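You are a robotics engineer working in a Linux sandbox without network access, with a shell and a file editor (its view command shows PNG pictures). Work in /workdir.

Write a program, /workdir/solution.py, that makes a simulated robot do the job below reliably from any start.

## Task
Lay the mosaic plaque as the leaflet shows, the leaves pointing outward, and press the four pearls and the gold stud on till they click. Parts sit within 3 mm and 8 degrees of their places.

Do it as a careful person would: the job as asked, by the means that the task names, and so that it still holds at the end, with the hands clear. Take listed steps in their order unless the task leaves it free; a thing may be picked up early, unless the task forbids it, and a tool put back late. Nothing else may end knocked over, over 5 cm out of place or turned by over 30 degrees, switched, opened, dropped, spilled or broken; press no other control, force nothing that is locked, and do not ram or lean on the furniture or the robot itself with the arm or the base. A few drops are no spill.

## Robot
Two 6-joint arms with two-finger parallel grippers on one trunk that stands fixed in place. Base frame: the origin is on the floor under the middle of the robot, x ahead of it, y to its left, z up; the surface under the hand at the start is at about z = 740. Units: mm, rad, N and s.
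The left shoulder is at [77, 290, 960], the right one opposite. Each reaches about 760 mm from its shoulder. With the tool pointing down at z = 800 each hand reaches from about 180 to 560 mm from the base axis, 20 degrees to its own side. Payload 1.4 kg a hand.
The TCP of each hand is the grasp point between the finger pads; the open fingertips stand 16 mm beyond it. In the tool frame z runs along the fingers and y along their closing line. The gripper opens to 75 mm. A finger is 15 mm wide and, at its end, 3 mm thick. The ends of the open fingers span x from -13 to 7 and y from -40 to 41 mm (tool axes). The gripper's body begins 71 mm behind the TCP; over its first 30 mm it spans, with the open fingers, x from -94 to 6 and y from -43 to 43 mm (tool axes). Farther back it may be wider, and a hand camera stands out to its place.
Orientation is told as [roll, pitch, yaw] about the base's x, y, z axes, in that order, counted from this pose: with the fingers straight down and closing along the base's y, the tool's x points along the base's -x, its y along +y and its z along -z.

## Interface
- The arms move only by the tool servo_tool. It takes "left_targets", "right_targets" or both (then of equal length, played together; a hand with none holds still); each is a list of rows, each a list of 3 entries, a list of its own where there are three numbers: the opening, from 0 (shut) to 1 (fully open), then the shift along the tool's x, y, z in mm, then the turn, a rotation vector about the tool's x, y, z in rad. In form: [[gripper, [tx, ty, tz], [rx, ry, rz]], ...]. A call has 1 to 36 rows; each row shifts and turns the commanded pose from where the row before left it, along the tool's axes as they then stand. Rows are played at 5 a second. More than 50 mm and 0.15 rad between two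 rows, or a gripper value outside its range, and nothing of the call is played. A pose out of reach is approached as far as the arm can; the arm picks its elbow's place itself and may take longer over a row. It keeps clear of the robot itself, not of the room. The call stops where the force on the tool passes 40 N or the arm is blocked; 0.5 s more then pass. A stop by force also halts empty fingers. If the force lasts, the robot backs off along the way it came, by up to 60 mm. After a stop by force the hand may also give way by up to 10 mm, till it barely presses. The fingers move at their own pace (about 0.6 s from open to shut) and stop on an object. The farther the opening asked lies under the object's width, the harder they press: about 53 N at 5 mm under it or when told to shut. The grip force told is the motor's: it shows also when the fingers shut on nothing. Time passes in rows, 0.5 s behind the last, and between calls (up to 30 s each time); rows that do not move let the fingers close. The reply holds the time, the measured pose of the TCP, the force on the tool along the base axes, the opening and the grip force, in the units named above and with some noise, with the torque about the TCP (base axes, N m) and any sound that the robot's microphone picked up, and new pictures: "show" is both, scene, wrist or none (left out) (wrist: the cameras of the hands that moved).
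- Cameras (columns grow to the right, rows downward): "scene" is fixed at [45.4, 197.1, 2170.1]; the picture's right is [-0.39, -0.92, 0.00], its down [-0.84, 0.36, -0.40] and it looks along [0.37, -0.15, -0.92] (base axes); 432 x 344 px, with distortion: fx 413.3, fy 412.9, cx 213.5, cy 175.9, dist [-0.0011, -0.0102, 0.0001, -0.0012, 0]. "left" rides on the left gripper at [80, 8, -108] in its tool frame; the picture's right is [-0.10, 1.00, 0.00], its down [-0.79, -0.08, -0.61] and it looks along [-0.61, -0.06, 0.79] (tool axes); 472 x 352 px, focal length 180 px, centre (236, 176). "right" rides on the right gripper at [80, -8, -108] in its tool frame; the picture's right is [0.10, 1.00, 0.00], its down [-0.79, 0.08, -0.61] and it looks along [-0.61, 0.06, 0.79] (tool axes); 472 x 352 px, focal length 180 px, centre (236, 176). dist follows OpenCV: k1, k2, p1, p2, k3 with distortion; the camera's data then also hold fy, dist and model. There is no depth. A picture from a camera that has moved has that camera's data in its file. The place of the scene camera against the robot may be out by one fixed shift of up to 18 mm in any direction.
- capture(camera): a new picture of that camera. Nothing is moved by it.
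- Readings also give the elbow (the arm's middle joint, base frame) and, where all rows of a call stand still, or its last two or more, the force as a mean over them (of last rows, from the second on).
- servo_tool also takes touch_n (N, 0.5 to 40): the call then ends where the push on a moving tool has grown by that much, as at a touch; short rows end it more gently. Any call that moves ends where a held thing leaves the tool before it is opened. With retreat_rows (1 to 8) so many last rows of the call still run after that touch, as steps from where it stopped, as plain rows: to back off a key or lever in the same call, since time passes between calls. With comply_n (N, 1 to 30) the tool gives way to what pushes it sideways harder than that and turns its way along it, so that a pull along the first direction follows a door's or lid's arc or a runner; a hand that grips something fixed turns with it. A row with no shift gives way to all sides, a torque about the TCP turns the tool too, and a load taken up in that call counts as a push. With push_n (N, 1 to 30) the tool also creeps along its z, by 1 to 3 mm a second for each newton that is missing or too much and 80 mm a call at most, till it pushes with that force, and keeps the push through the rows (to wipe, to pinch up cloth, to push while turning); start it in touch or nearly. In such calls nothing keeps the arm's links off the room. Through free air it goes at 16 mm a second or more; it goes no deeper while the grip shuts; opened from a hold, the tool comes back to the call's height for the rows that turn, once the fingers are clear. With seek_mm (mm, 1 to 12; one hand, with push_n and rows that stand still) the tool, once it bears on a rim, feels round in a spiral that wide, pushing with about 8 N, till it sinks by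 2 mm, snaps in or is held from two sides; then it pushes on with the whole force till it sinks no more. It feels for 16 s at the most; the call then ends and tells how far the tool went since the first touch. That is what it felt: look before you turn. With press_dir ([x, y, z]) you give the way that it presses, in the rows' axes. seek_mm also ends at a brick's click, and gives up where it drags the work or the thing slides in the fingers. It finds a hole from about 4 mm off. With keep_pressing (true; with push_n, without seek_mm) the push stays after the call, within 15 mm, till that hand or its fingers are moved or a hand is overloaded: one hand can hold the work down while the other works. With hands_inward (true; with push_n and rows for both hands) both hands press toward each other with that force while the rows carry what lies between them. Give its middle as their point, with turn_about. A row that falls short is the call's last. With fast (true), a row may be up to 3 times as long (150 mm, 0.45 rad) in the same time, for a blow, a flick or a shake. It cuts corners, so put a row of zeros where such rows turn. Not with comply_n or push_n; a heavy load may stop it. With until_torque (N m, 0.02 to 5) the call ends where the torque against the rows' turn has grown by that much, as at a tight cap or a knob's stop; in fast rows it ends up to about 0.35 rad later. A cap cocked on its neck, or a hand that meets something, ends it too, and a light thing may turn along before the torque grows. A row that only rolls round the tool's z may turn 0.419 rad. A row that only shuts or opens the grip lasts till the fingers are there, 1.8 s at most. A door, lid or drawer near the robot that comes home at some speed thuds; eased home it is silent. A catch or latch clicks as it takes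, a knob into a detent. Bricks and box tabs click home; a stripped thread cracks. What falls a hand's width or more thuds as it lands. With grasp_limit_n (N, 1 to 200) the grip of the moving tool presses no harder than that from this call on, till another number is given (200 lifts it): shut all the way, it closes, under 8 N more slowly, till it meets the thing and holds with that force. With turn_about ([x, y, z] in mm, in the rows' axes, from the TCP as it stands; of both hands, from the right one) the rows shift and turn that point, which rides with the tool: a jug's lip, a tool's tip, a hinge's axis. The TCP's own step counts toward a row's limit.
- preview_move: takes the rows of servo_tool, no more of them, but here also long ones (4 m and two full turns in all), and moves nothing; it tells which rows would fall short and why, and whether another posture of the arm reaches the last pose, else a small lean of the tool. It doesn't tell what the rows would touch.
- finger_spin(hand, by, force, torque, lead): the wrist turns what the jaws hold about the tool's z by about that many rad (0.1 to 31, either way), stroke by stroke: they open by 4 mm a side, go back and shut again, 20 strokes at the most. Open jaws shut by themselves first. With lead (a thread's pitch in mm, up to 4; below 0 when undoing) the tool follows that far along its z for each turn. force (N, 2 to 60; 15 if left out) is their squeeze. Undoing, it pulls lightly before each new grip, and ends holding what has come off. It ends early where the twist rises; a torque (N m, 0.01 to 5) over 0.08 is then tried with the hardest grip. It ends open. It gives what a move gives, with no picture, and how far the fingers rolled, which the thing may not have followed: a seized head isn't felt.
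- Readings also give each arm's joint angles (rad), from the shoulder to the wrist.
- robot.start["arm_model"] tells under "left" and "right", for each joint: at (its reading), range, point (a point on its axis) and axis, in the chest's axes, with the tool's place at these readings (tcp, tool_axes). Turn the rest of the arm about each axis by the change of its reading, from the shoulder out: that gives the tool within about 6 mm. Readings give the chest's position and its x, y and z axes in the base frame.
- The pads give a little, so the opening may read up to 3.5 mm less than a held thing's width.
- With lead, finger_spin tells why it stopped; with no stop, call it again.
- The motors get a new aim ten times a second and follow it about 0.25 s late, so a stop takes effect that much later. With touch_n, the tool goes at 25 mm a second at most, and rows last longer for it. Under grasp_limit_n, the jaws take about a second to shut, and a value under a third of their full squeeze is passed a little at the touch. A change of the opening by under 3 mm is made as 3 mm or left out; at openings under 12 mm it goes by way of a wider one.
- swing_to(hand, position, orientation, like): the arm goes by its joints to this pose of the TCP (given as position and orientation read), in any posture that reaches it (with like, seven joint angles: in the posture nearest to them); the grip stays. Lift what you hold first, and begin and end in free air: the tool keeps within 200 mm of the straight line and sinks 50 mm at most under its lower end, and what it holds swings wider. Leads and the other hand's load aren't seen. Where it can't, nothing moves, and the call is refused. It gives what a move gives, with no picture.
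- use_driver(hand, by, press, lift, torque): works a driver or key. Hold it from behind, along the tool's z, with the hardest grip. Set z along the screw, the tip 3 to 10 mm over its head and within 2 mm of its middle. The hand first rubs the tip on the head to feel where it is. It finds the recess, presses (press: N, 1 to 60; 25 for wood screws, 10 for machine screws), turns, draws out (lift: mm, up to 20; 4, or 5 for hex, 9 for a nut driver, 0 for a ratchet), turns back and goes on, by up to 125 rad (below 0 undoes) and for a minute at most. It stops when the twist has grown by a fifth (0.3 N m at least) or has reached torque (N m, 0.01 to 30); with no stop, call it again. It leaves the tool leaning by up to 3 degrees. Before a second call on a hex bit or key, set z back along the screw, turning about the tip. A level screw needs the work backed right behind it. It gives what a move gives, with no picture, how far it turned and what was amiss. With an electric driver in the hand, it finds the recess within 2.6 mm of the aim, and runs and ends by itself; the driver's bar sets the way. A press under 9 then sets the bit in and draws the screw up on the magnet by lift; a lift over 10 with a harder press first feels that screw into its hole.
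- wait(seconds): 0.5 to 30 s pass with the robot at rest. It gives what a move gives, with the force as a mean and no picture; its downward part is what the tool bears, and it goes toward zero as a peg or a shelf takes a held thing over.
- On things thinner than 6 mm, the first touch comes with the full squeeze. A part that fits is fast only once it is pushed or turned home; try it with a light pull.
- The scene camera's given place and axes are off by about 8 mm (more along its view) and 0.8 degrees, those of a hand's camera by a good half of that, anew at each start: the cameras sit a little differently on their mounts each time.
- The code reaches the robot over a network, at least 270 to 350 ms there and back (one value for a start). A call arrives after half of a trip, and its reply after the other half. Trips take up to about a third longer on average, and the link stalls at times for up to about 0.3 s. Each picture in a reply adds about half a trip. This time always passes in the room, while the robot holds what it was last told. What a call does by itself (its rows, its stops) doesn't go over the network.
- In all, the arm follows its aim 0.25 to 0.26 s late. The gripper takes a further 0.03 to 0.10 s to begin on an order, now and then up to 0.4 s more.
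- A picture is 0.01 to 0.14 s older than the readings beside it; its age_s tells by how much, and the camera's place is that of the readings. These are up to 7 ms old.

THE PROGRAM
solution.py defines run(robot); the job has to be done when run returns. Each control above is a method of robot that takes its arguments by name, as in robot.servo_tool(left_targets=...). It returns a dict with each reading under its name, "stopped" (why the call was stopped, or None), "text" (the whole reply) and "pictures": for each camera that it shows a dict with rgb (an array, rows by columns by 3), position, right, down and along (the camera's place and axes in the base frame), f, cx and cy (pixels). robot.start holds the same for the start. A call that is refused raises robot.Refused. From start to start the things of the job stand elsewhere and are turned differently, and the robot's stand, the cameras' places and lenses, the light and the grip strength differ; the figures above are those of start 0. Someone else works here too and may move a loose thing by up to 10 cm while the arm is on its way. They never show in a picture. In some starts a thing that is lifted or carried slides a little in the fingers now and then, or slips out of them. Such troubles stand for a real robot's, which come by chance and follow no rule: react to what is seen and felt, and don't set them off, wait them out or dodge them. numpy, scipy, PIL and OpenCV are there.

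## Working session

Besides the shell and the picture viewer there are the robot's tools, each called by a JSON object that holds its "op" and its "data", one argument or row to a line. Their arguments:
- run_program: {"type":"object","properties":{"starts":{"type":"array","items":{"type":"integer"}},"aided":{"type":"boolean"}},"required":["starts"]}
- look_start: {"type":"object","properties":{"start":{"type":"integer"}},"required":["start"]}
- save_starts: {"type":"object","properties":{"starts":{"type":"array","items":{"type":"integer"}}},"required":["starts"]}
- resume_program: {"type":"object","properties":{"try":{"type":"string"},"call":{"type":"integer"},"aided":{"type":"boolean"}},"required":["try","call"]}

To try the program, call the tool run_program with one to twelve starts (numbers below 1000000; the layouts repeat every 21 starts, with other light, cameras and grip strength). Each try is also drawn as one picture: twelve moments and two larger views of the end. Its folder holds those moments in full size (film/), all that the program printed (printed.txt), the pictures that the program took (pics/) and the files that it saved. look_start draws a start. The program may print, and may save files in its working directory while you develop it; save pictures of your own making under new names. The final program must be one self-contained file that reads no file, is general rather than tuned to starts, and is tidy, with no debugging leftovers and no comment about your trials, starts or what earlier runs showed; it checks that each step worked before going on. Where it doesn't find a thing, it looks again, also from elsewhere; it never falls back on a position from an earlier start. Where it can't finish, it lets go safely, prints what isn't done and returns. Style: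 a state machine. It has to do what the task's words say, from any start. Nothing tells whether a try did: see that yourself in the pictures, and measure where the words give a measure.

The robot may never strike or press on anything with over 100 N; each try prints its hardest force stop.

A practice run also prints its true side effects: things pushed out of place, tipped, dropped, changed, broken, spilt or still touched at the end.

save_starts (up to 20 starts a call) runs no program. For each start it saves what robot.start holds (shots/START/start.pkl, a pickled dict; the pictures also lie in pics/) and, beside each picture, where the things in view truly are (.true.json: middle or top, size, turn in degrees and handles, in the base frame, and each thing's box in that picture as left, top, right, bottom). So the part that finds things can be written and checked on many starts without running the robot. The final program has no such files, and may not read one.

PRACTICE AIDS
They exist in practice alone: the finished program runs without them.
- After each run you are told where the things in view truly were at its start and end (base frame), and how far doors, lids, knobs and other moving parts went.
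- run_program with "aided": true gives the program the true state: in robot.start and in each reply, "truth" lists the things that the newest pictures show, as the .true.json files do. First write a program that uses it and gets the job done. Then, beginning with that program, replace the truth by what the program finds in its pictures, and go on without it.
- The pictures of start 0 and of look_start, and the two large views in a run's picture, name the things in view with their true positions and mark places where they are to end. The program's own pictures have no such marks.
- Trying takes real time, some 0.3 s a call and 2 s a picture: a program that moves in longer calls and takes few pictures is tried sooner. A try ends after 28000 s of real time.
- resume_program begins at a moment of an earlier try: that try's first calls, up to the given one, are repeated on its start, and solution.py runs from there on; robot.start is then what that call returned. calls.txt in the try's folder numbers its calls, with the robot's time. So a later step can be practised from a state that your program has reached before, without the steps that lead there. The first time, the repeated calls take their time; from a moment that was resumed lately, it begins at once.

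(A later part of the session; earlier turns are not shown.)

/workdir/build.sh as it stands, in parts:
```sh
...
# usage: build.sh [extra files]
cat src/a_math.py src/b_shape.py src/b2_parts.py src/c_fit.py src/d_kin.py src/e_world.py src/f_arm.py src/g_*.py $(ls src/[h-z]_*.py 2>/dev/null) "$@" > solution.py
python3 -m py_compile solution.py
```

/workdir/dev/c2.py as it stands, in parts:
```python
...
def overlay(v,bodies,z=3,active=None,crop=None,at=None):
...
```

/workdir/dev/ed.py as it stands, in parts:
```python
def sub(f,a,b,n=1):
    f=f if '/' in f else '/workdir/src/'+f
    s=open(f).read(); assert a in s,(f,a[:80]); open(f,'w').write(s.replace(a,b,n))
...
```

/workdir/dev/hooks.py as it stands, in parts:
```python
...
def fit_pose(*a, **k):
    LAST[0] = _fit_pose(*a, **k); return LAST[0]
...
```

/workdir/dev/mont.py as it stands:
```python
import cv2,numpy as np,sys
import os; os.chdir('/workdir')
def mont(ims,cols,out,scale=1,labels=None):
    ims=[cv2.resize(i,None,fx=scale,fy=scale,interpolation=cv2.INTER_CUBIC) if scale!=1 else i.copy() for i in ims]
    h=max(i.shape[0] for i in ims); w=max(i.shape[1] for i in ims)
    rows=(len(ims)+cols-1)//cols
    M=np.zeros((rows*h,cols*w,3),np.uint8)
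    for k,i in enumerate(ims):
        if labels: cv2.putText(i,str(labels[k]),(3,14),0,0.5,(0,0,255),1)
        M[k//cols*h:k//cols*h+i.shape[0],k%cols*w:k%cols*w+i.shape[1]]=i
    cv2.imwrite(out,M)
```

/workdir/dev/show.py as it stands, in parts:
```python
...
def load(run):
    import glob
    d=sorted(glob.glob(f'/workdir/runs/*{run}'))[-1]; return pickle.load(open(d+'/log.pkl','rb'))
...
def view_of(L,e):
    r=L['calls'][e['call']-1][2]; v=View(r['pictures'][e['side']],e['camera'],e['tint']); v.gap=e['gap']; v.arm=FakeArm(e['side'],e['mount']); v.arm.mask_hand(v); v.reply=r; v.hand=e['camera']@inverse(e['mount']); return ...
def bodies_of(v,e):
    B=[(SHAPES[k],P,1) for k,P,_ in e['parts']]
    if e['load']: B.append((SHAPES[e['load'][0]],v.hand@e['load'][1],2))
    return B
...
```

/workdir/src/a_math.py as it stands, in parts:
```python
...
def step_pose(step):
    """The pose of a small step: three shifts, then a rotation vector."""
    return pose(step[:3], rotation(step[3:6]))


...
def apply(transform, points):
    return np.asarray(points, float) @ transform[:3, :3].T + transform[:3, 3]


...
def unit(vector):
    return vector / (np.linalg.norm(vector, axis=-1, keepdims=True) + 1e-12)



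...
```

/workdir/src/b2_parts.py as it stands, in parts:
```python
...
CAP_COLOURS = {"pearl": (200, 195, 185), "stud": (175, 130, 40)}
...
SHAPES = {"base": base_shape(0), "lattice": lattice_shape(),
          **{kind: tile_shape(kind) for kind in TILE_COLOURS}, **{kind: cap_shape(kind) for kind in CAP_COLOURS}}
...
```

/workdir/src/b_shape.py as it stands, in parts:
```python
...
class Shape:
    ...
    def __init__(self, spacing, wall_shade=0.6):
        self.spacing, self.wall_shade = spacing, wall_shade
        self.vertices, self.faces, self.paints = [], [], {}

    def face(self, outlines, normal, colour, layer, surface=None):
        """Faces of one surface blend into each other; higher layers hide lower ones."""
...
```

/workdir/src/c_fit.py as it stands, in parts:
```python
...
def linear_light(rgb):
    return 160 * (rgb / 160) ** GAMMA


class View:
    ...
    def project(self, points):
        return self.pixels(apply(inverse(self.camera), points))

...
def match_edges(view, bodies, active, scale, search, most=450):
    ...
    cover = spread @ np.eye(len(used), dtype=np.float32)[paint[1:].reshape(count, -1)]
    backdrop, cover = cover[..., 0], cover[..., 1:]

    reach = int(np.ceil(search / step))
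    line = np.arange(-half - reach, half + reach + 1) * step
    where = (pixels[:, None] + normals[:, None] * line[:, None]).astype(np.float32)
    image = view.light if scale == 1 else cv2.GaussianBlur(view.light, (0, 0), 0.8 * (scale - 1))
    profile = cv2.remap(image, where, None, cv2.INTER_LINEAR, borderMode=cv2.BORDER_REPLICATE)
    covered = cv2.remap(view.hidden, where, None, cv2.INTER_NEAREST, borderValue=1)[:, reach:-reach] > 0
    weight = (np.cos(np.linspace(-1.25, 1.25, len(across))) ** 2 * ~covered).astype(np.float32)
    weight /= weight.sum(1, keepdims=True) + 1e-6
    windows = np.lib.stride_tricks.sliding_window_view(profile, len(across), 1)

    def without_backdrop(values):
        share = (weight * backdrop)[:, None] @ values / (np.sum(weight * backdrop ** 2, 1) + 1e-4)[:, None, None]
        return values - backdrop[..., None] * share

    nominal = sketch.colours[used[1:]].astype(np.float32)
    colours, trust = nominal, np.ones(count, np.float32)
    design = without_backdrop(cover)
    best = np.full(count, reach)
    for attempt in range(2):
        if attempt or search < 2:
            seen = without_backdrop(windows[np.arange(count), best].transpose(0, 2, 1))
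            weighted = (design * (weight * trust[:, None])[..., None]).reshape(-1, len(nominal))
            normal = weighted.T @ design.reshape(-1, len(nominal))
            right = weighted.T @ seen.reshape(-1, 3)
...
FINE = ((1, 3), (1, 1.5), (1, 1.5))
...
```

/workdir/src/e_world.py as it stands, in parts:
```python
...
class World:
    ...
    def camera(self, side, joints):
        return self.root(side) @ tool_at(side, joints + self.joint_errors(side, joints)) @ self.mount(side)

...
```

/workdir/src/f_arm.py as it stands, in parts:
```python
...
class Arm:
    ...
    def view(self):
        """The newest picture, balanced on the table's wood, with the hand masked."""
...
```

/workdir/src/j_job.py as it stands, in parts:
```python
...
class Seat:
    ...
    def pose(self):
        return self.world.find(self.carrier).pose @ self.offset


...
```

```bash
cd /workdir && cat exp/e11.py; echo ------; cat dev/t43.py; echo ------; cat dev/t34.py; echo -----; cat dev/n.sh dev/ed.py dev/res.py dev/show.py; ls runs
```

```text
ORDER=("lattice","pegged","leaf","daisy","clover")
SURVEY={'left':((560,340),),'right':((330,-200),(470,-120),(520,-280))}
RNG=np.random.default_rng()
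_insert=Job.insert
def insert(self):
    if self.kind=='lattice': return _insert(self)
    arm=self.arm; carrier=self.world.find('lattice'); rim=5; J=arm.joints_for; B=arm.bearing
    note('posture',arm.joints[1:5],'lean %.0f'%np.degrees(np.arccos(-arm.hand[2,2])),'gap',arm.gap)
    turn=self.turn
    for k,how in enumerate('CBSCBSCD'):
        a=RNG.uniform(0,7); b=np.array([np.cos(a),np.sin(a)])*(0,1,1.4)[k//3]; self.turn=turn+(0,0,RNG.choice([-1,1])*.017)[k//3]
        S=lambda h,s=0,t=(0,0): self.seated(h,b+s,t)
        th=.1
        cs=[c for c in circle(1,4)]; out=unit((self.seat.pose[:3,3]-SHOULDERS[arm.side])@self.seat.pose[:3,:2])
        c=max(cs,key=lambda c:min(float(arm.room(S(rim,0,th*np.array([-c[1],c[0]])))),.15)-.05*abs(c@out)-.01*(c@out)); tip=th*np.array([-c[1],c[0]])
        u,v=unit(c+[-c[1],c[0]]),unit(c-[-c[1],c[0]])
        try:
            self.study(arm.move(S(rim+7.5,-1.8*(u+v),tip) if how in 'CD' else S(rim+6),picture=True),carrier); h=off(self)
            F=-1.5*UP
            if how=='B': arm.glide((J(S(rim+1.5)),3),(B(S(rim-.5),F),4),*[(B(S(rim-.5,3.2*min(i/14,1)*np.array([np.cos(i*.8),np.sin(i*.8)])),F),1) for i in range(1,21)],(B(S(-1),F),5),tremble=.7)
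            if how=='S':
                arm.glide((J(S(rim+1.5)),3),(B(S(rim-.5),F/2),4))
                arm.play([arm.aim]*2,push_n=4,seek_mm=4,press_dir=(-arm.hand[2,:3]).tolist()); arm.aim,arm.aim_doubt=arm.joints,.8
            if how in 'CD':
                T=lambda h,p,q,t=tip:B(S(h,p*u+q*v,t),F)
                zig=[(T(rim-.5,2.7,-1.2),4),(T(rim-1,0,2.7),5),(T(rim-1.5,2.7,0),4),(T(rim-2,0,2),3)] if how=='C' else [(T(rim-1,2.5,2.5),8)]
                arm.glide((J(S(rim+3.5,-1.8*(u+v),tip)),2),(T(rim,-1.8,-1.8),5),*zig,(T(2,.3,.3),2),tremble=.7); mid=off(self)
                arm.glide((T(-.5,.3,.3,(0,0)),8),tremble=.7)
            else: mid=h
            o=off(self); self.turn=turn
            note('TRY',how,k//3,'OK' if o[2]<2 else '--',mid[2],o[[0,1,2,5]],'g%.2f'%arm.load.fit.score,(pose_step(inverse(arm.load.taken)@arm.load.grip)*[1,1,1,57,57,57]).round(1))
        except Trouble as t: note('TRY',how,'T',t)
        self.world.loosen(self.stack(),(1,1,0,0,0,.007))
        if k<7: arm.play(arm.course(self.above(8)))
    self.turn=turn
    for s in self.seats:
        if s.kind==self.kind and s is not self.seat: s.done=True
    return self.release
Job.insert=insert
Scout.sits=(lambda f:lambda s,v,seat:f(s,v,seat) or True)(Scout.sits)
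_choose=Job.choose
def choose(self):
    if len(LOG['calls'])>135: return None
    return _choose(self)
Job.choose=choose
------
from show import *
RESTS=[np.eye(4),pose((0,0,5))]+[pose((0,0,2.5),rotation(np.r_[a,0]*.146)) for a in square(2**.5)]
for run in ('020_start0','020_start2','020_start3','020_start5','018_start0','019_start5'):
    L=load(run); rows={}
    for e in L['views']:
        lat=[(k,P,f) for k,P,f in e['parts'] if k=='lattice']
        if not lat or not lat[0][2]: continue
        LP=lat[0][1]; laid=[(k,P) for k,P,f in e['parts'] if k in TILE_COLOURS and np.abs((inverse(LP)@P)[:3,3]).max()<70 and abs((inverse(LP)@P)[2,3])<1e-3]
        if not laid: continue
        v=view_of(L,e); B=bodies_of(v,e)
        for k,P in laid:
            T=Thing(k,P); key=(k,tuple((inverse(LP)@P)[:2,3].round().astype(int).tolist()))
            if share_shown(v,T)<.6 or distance_to(v,T)>260: continue
            if e['state']=='insert' and len(rows.get(key,[]))>2: continue
            oth=[b for b in B if b[1] is not P and (b[0] is SHAPES['lattice'] or np.linalg.norm(b[1][:3,3]-P[:3,3])<70)]
            F=[fit_pose([(v,TILE_TOPS[k])],P@R,(1.5,1.5,3,.08,.08,.04),((1.5,4),)+FINE,oth,1.5,P@pose((0,0,1.5))) for R in RESTS]
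            f=min(F,key=lambda f:f.misfit); d=inverse(P)@f.pose
            s=fit_pose([(v,TILE_TOPS[k])],P,(.4,.4,.2,.005,.005,.012),FINE,oth,1.5)
            rows.setdefault(key,[]).append('%d%s %.0f z%.1f t%.0f %.0f/%.0f'%(e['call'],e['state'][0],distance_to(v,T),d[2,3],57*tilt_of(d),100*f.score,100*s.score))
    for key,r in rows.items(): print(run[-8:],key[0][:3],' | '.join(r[:7]))
------
from show import *
import c2
C=[]
for run in ('013_start1','013_start14','015_start2','017_start0','018_start0','018_start2'):
    L=load(run); last={}
    for e in L['views']:
        v=view_of(L,e)
        for k,P,f in e['parts']:
            if k in CAP_COLOURS and P[2,3]<755 and np.linalg.norm(P[:3,3]-v.camera[:3,3])<260 and v.shows(apply(P,SHAPES[k].edge_points)).mean()>.9: C.append((run,e['call'],k,v,P,f))
pickle.dump([(r,c,k,P,f) for r,c,k,v,P,f in C],open('/workdir/dev/caps.pkl','wb')); print(len(C))
-----
#!/bin/sh
# compact notes of a run: n.sh RUN [from] [to]
f=$(ls -d /workdir/runs/*$1 | tail -1)/notes.txt
grep -v "  load" $f | awk -v a=${2:-0} -v b=${3:-99999} '($1+0>=a && $1+0<=b) || $1 !~ /^[0-9]+$/' | sed -E 's/ +/ /g; s/\[ /[/g; s/ t=[0-9]+//' | awk '$2==">"{ if ($3=="choose") printf "\n%s %s:", $1, $5; else printf " %s%s%s", substr($3,1,6), $4=="l"?"<":">", $1; next} {printf " {%s}", $0}' | cut -c1-${W:-700}; echo
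def sub(f,a,b,n=1):
    f=f if '/' in f else '/workdir/src/'+f
    s=open(f).read(); assert a in s,(f,a[:80]); open(f,'w').write(s.replace(a,b,n))
def between(f,a,b,new):
    f=f if '/' in f else '/workdir/src/'+f
    s=open(f).read(); i=s.index(a); j=s.index(b,i+1) if b else len(s); open(f,'w').write(s[:i]+new+s[j:])
# usage: res.py RUN call state expfile...  -> builds solution.py that resumes there
import sys,pickle,glob,base64,subprocess
run,call,state=sys.argv[1],int(sys.argv[2]),sys.argv[3]
d=sorted(glob.glob(f'/workdir/runs/*{run}'))[-1]; L=pickle.load(open(d+'/log.pkl','rb'))
c,n,data=[s for s in L['states'] if s[0]==call and s[1]==state][0]
open('/workdir/exp/_r.py','w').write('\nRESUME=(%r,%r)\n'%(state,base64.b64encode(data).decode()))
subprocess.run(['./build.sh','dev/hooks.py',*sys.argv[4:],'exp/_r.py'],cwd='/workdir'); print(d,len(data))
# usage: show.py run [first last step] [zoom] [crop]   -> v/a.png overlays of logged views
from c2 import *
def load(run):
    import glob
    d=sorted(glob.glob(f'/workdir/runs/*{run}'))[-1]; return pickle.load(open(d+'/log.pkl','rb'))
class FakeArm(Arm):
    def __init__(s,side,mount): s.side,s.mount=side,mount
def view_of(L,e):
    r=L['calls'][e['call']-1][2]; v=View(r['pictures'][e['side']],e['camera'],e['tint']); v.gap=e['gap']; v.arm=FakeArm(e['side'],e['mount']); v.arm.mask_hand(v); v.reply=r; v.hand=e['camera']@inverse(e['mount']); return v
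def bodies_of(v,e):
    B=[(SHAPES[k],P,1) for k,P,_ in e['parts']]
    if e['load']: B.append((SHAPES[e['load'][0]],v.hand@e['load'][1],2))
    return B
def sheet(L,calls,z=1.5,crop=0,cols=None,draw=True,out='v/a.png'):
    ims=[];lab=[]
    for e in L['views']:
        if e['call'] in calls:
            v=view_of(L,e); B=bodies_of(v,e) if draw else []
            im=overlay(v,B,z,crop=crop,at=apply(v.hand,[8,0,18])) if crop else overlay(v,B,z)[int(112*z):]
            ims.append(im); lab.append('%d %s %s'%(e['call'],e['side'][0],e['state']))
    mont(ims,cols or max(1,1600//ims[0].shape[1]),out,1,lab)
if __name__=='__main__':
    a=sys.argv; calls=eval('np.r_['+a[2]+']')
    sheet(load(a[1]),calls,float(a[3]) if len(a)>3 else 1.1,int(a[4]) if len(a)>4 else 0,draw=len(a)<6)
002_start1
003_start0
004_start0
005_start0
005_start1
005_start2
006_start0
006_start15
006_start4
007_start3
007_start9
008_start0
008_start3
009_start3
010_start0
011_start1
011_start14
011_start17
011_start18
011_start2
011_start3
011_start5
011_start7
012_start1
012_start14
012_start2
012_start3
013_start1
013_start14
014_start1
014_start2
015_start0
015_start2
016_start0
017_start0
018_start0
018_start2
019_start0
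019_start2
019_start3
019_start5
020_start0
020_start2
020_start3
020_start5
```

```bash
cd /workdir && cat dev/t36.py; echo -----; cat dev/c2.py; echo; cat dev/rp.py; ls runs/020 runs/020/* | head -40
```

```text
from show import *
rng=np.random.default_rng(0); cases=[]
for run in ('019_start5','019_start3','019_start0','018_start0'):
    L=load(run)
    for e in L['views']:
        if e['load'] and e['load'][0] in TILE_COLOURS: cases.append((run,e,L['calls'][e['call']-1][2]))
pickle.dump(cases,open('held.pkl','wb'))
last=None;n=0
for run,e,r in cases:
    k,g,tk=e['load']; key=(run,k,round(tk[0,3],3))
    n=n+1 if key==last else 0; last=key
    if n>4: continue
    v=View(r['pictures'][e['side']],e['camera'],e['tint']); v.gap=e['gap']; v.arm=FakeArm(e['side'],e['mount']); v.arm.mask_hand(v); v.hand=e['camera']@inverse(e['mount'])
    P=v.hand@tk; others=[(SHAPES[kk],Q,1) for kk,Q,_ in e['parts'] if kk in PLATES or np.linalg.norm(Q[:3,3]-P[:3,3])<90]
    t=time.time(); F=[]
    for i in range(8):
        s=rng.normal(size=6)*[.8,.8,.8,.02,.02,.03]*(i>0)
        F.append(fit_pose([(v,SHAPES[k])],P@step_pose(s),(2,2,2,.1,.1,.1),FINE,others,2,P))
    F.sort(key=lambda f:f.misfit); f=F[0]
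    print(run[-8:],e['call'],k[:3],e['state'][:3],'%.2f %.3f'%(f.score,f.misfit),(pose_step(inverse(P)@f.pose)*[1,1,1,57,57,57]).round(1),np.array([x.score for x in F[1::2]]),'%.2f'%((time.time()-t)/8))
-----
import os
os.environ['OMP_NUM_THREADS']='1';os.environ['OPENBLAS_NUM_THREADS']='1'
import sys,pickle,time,glob,json
sys.path.insert(0,'/workdir/dev')
from mont import mont
from plot import plot
for f in sorted(glob.glob('/workdir/src/*.py'),key=lambda f:f.replace('b2_','b_z')): exec(compile(open(f).read(),f,'exec'))
np.set_printoptions(precision=2,suppress=True,linewidth=200)
class Stub:
    def __init__(s,start): s.start=start
def overlay(v,bodies,z=3,active=None,crop=None,at=None):
    im=cv2.resize(v.rgb[:,:,::-1].clip(0,255).astype(np.uint8),None,fx=z,fy=z,interpolation=cv2.INTER_CUBIC)
    m=match_edges(v,bodies,active or len(bodies),1,1.5,3000) if bodies else None
    if m is not None:
        for p,g,o in zip(m['pixels'],m['good'],m['offset']):
            cv2.circle(im,tuple(np.round(((p+.5)*z-.5)*4).astype(int)),3,(0,255,0) if g and abs(o)<.7 else (255,0,0),-1,cv2.LINE_AA,2)
    if crop:
        c=v.project(bodies[0][1][:3,3]+[0,0,6] if at is None else at)*z; im=cv2.getRectSubPix(im,(crop,crop),tuple(np.clip(c,0,np.array(im.shape[1::-1])-1)))
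    return cv2.rotate(im,cv2.ROTATE_180)
def true_things(start):
    out={}
    for f in glob.glob(f'/workdir/shots/{start%21}/pics/*.true.json'):
        for t in json.load(open(f))['things']: out[(t['name'],tuple(t['centre']))]=t
    return list(out.values())

# offline replay of a logged run through the current sources
from show import *
import c2
class Played:
    class Refused(Exception): pass
    def __init__(s,L,first=0,last=10**6): s.start=L['start'] if first==0 else L['calls'][first-1][2]; s.L,s.k,s.last=L,first,last
    def __getattr__(s,name):
        def call(**kw):
            if s.k>=min(len(s.L['calls']),s.last): raise KeyboardInterrupt
            s.k+=1; return s.L['calls'][s.k-1][2]
        return call
def replay_views(L,first=0,last=10**6,job=None,each=None):
    """feed logged views to a scout (perception only)"""
    J=job or Job(Played(L))
    for e in L['views']:
        if not first<e['call']<=last: continue
        A=J.arm=J.arms[e['side']]; A.take(L['calls'][e['call']-1][2]); v=A.view(); v.call=e['call']
        if len(A.finger_views)<5:
            A.find_fingers(v)
            if len(A.finger_views)==1: J.world.observe_mount(A.side,A.mount,(1,1,1.5,.01,.01,.01)); v.camera=J.world.camera(A.side,v.joints)
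        else: A.calibrated=True
        A.load=e['load'] and Load(e['load'][0],e['load'][1],0)
        if A.load and e['load'][0]=='lattice' and J.world.find('lattice'): J.world.remove(J.world.find('lattice'))
        J.scout.study(v)
        if each: each(J,v,e)
    return Jls: cannot access 'runs/020': No such file or directory
ls: cannot access 'runs/020/*': No such file or directory
```

```bash
cd /workdir/dev && grep -h "heard\|can't take\|stopped" ../runs/01[5-9]*/notes.txt ../runs/020*/notes.txt | sed -E 's/^[0-9]+ //' | cut -c1-260 | sort | uniq -c | sort -rn | head -12; ls t3*.py t4*.py; cat t35.py; python3 - <<'E'
import pickle,collections
C=pickle.load(open('caps.pkl','rb')); print(collections.Counter((r,k,f) for r,c,k,P,f in C))
E
```

```text
     13 ! heard: snap
      6 TROUBLE the right arm stopped: out of reach
      2 ! heard: pop
      1 TROUBLE the left arm stopped: stopped in row 9 (left hand): the arm was blocked; the commanded pose is now the measured one
      1 ! the left tool went since the first touch: [-0.5, 0.6, -1.1] heard: snap stopped in row 3 (left hand): it sank and bears again, or is held from two sides; the commanded pose is now the measured one
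      1 ! stopped in row 9 (left hand): the arm was blocked; the commanded pose is now the measured one []
      1 ! right hand out of reach, approached as far as the arm can: row 1 (row 1: the arm can't take that pose from this posture; short by 0.0 mm and 0.087 rad)
      1 ! right hand out of reach, approached as far as the arm can: row 1 (row 1: the arm can't take that pose from this posture; short by 0.0 mm and 0.07 rad)
      1 ! right hand out of reach, approached as far as the arm can: row 1 (row 1: the arm can't take that pose from this posture; short by 0.0 mm and 0.052 rad) head pan, tilt: [-0.099, 1.08]
      1 ! right hand out of reach, approached as far as the arm can: row 1 (row 1: the arm can't take that pose from this posture; short by 0.0 mm and 0.052 rad)
      1 ! heard: crack
t3.py
t30.py
t31.py
t32.py
t33.py
t34.py
t35.py
t36.py
t37.py
t38.py
t39.py
t4.py
t40.py
t41.py
t42.py
t43.py
from show import *
ims=[]
for run,calls in (('019_start5',(41,66,93)),('019_start3',(36,64)),('019_start0',(36,))):
    L=load(run)
    for e in L['views']:
        if e['call'] in calls:
            v=view_of(L,e); k,g,tk=e['load']; P=v.hand@g; others=[(SHAPES[kk],Q,1) for kk,Q,_ in e['parts']]
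            f=fit_pose([(v,SHAPES[k])],P,(3,3,3,.1,.1,.1),COARSE+COARSE[2:],others,2)
            print(run,e['call'],k,'%.2f'%f.score,f.count,pose_step(inverse(P)@f.pose)*[1,1,1,57,57,57],np.sqrt(np.diag(np.linalg.inv(f.information)))*[1,1,1,57,57,57])
            ims.append(overlay(v,[(SHAPES[k],f.pose,2)]+others,7,active=1,crop=520)); ims.append(overlay(v,[],7,crop=520,at=f.pose[:3,3]+[0,0,6]))
mont(ims[:12],4,'v/a.png',.77)
Counter({('018_start2', 'pearl', True): 62, ('018_start0', 'pearl', True): 53, ('017_start0', 'pearl', True): 38, ('015_start2', 'pearl', True): 34, ('013_start1', 'pearl', True): 27, ('013_start14', 'pearl', True): 16, ('018_start0', 'stud', True): 10, ('018_start2', 'stud', True): 7, ('013_start1', 'pearl', False): 5, ('013_start1', 'stud', True): 2, ('013_start14', 'stud', True): 2, ('018_start2', 'pearl', False): 2, ('013_start1', 'stud', False): 1, ('013_start14', 'pearl', False): 1, ('015_start2', 'pearl', False): 1, ('017_start0', 'pearl', False): 1, ('018_start0', 'pearl', False): 1, ('018_start0', 'stud', False): 1})
```

```bash
cd /workdir/dev && cat > t44.py <<'E'
from show import *
C=pickle.load(open('caps.pkl','rb')); Ls={}
ims=[];lab=[];out=[]
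for r,c,k,P,f in C:
    L=Ls.setdefault(r,None) or Ls.__setitem__(r,load(r)) or Ls[r]
    e=[e for e in L['views'] if e['call']==c][0]; v=view_of(L,e)
    oth=[b for b in bodies_of(v,e) if np.linalg.norm(b[1][:3,3]-P[:3,3])>1e-3 and np.linalg.norm(b[1][:3,3]-P[:3,3])<130]
    ft=fit_pose([(v,SHAPES[k])],P,(2,2,2,.05,.05,.01),FINE,oth)
    out.append((r,c,k,P,f,v,oth))
    if ft.score<.68:
        d=np.linalg.norm(P[:3,3]-v.camera[:3,3]); z=d/22
        ims.append(overlay(v,[(SHAPES[k],ft.pose,1)]+oth,z,active=1,crop=200)); lab.append('%s %d %.2f'%(r[2:].replace('_start','s'),c,ft.score))
print(len(ims)); mont(ims[:28],7,'v/a.png',1,lab[:28])
for o in out: o[5].reply=None
pickle.dump(out,open('caps2.pkl','wb'))
E
python3 t44.py; ls -la caps2.pkl
```

```text
Traceback (most recent call last):
  File "/workdir/dev/t44.py", line 2, in <module>
    C=pickle.load(open('caps.pkl','rb')); Ls={}
                  ~~~~^^^^^^^^^^^^^^^^^
FileNotFoundError: [Errno 2] No such file or directory: 'caps.pkl'
ls: cannot access 'caps2.pkl': No such file or directory
```

View /workdir/dev/v/a.png

```text
The path /workdir/dev/v/a.png does not exist. Please provide a valid path.
```

```bash
cd /workdir/dev && sed -i "s#open('caps#open('/workdir/dev/caps#g" t44.py && python3 t44.py; ls -la caps2.pkl ../v/a.png
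```

```text
36
-rw-r--r-- 1 agent agent     933936 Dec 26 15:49 ../v/a.png
-rw-r--r-- 1 agent agent 1098156900 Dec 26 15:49 caps2.pkl
```

View /workdir/v/a.png

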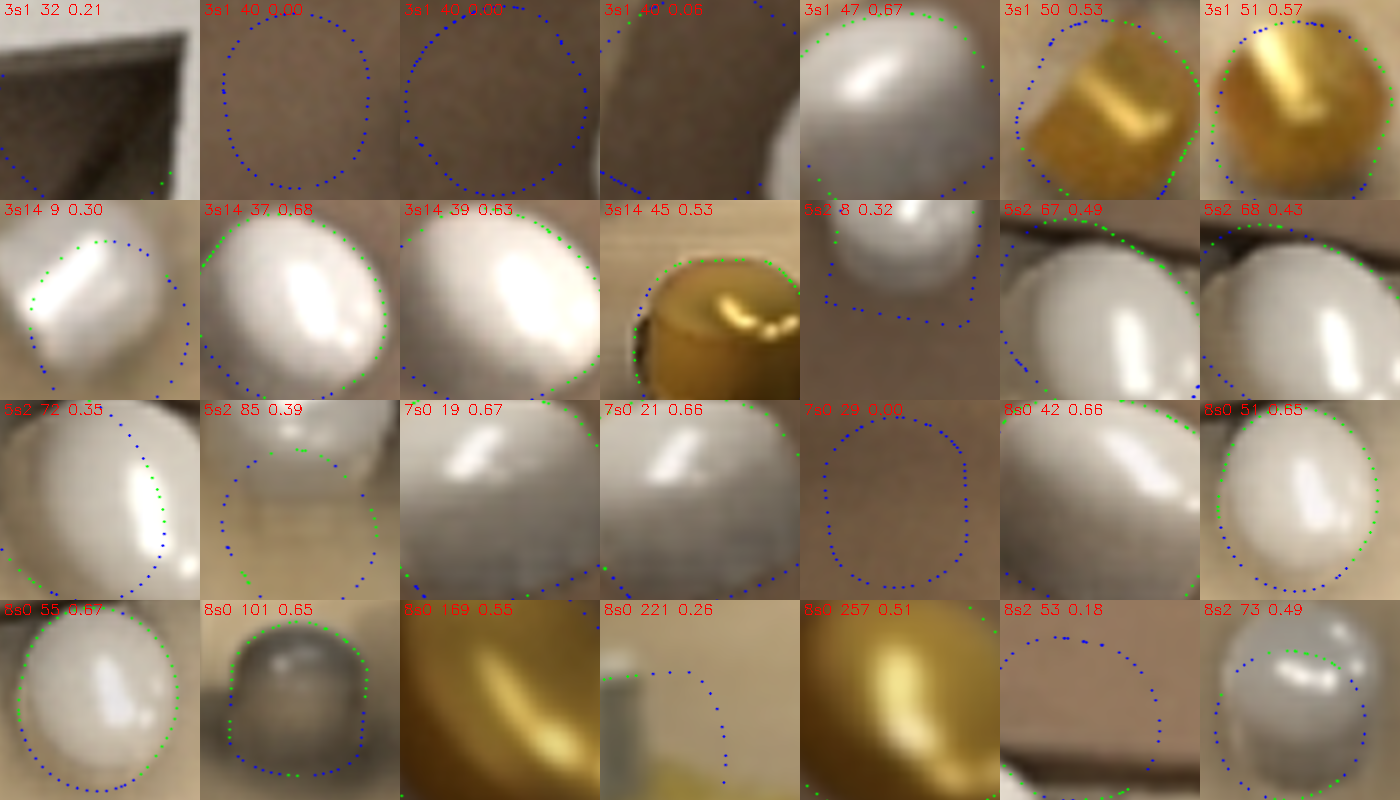

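```bash
cd /workdir/dev && cat > p1.py <<'E'
from ed import *
sub('c_fit.py','''    covered = cv2.remap(view.hidden''','''    profile = profile @ bodies[0][0].emphasis
    covered = cv2.remap(view.hidden''')
sub('c_fit.py','''    nominal = sketch.colours[used[1:]].astype(np.float32)
''','''    nominal = sketch.colours[used[1:]].astype(np.float32) @ bodies[0][0].emphasis
''')
sub('b_shape.py','''        self.vertices, self.faces, self.paints = [], [], {}
''','''        self.vertices, self.faces, self.paints = [], [], {}
        self.emphasis = np.eye(3, dtype=np.float32)
''')
E
python3 p1.py; cat > t45.py <<'E'
from show import *
C=pickle.load(open('/workdir/dev/caps2.pkl','rb'))
C=[c for c in C if c[4]]
rng=np.random.default_rng(0); N=[rng.normal(size=6)*[1,1,.5,0,0,0] for c in C]
R={}
for a,b in ((1,1),(.6,1.5),(.4,1.5),(.25,1.5),(.4,2.5)):
    for k in CAP_COLOURS:
        u=unit(linear_light(np.array(CAP_COLOURS[k],float))); SHAPES[k].emphasis=(b*np.eye(3)+(a-b)*np.outer(u,u)).astype(np.float32)
    S=[];D=[];F=[]
    for (r,c,k,P,f,v,oth),n in zip(C,N):
        ft=fit_pose([(v,SHAPES[k])],P@step_pose(n),(2,2,2,.05,.05,.01),FINE,oth); S.append(ft.score)
        D.append(np.linalg.norm(v.project(apply(ft.pose,[0,0,7]))-v.project(apply(P,[0,0,7])))*np.linalg.norm(P[:3,3]-v.camera[:3,3])/v.focal)
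        F.append(fit_pose([(v,SHAPES[k])],pose((25,10,0))@P,(2,2,2,.05,.05,.01),FINE,oth).score)
    S=np.array(S);K=np.array([c[2]=='pearl' for c in C]); R[a,b]=S
    print(a,b,'pearl',np.percentile(S[K],[2,5,10,25,50]),'stud',np.percentile(S[~K],[5,10,25,50]),'dev',np.percentile(D,[50,75,90]),'false',np.percentile(F,[50,90,97]))
E
python3 t45.py
```

```text
1 1 pearl [0.26 0.58 0.68 0.79 0.87] stud [0.55 0.56 0.68 0.79] dev [0.15 0.38 0.78] false [0.07 0.2  0.28]
0.6 1.5 pearl [0.24 0.58 0.69 0.81 0.88] stud [0.67 0.71 0.79 0.9 ] dev [0.15 0.38 0.81] false [0.   0.13 0.26]
0.4 1.5 pearl [0.22 0.51 0.66 0.8  0.87] stud [0.55 0.63 0.75 0.96] dev [0.18 0.4  0.95] false [0.   0.14 0.25]
0.25 1.5 pearl [0.16 0.35 0.58 0.71 0.8 ] stud [0.56 0.63 0.69 0.89] dev [0.19 0.41 1.05] false [0.   0.1  0.23]
0.4 2.5 pearl [0.19 0.44 0.69 0.82 0.89] stud [0.6  0.66 0.83 0.93] dev [0.2  0.41 0.97] false [0.   0.12 0.25]
```

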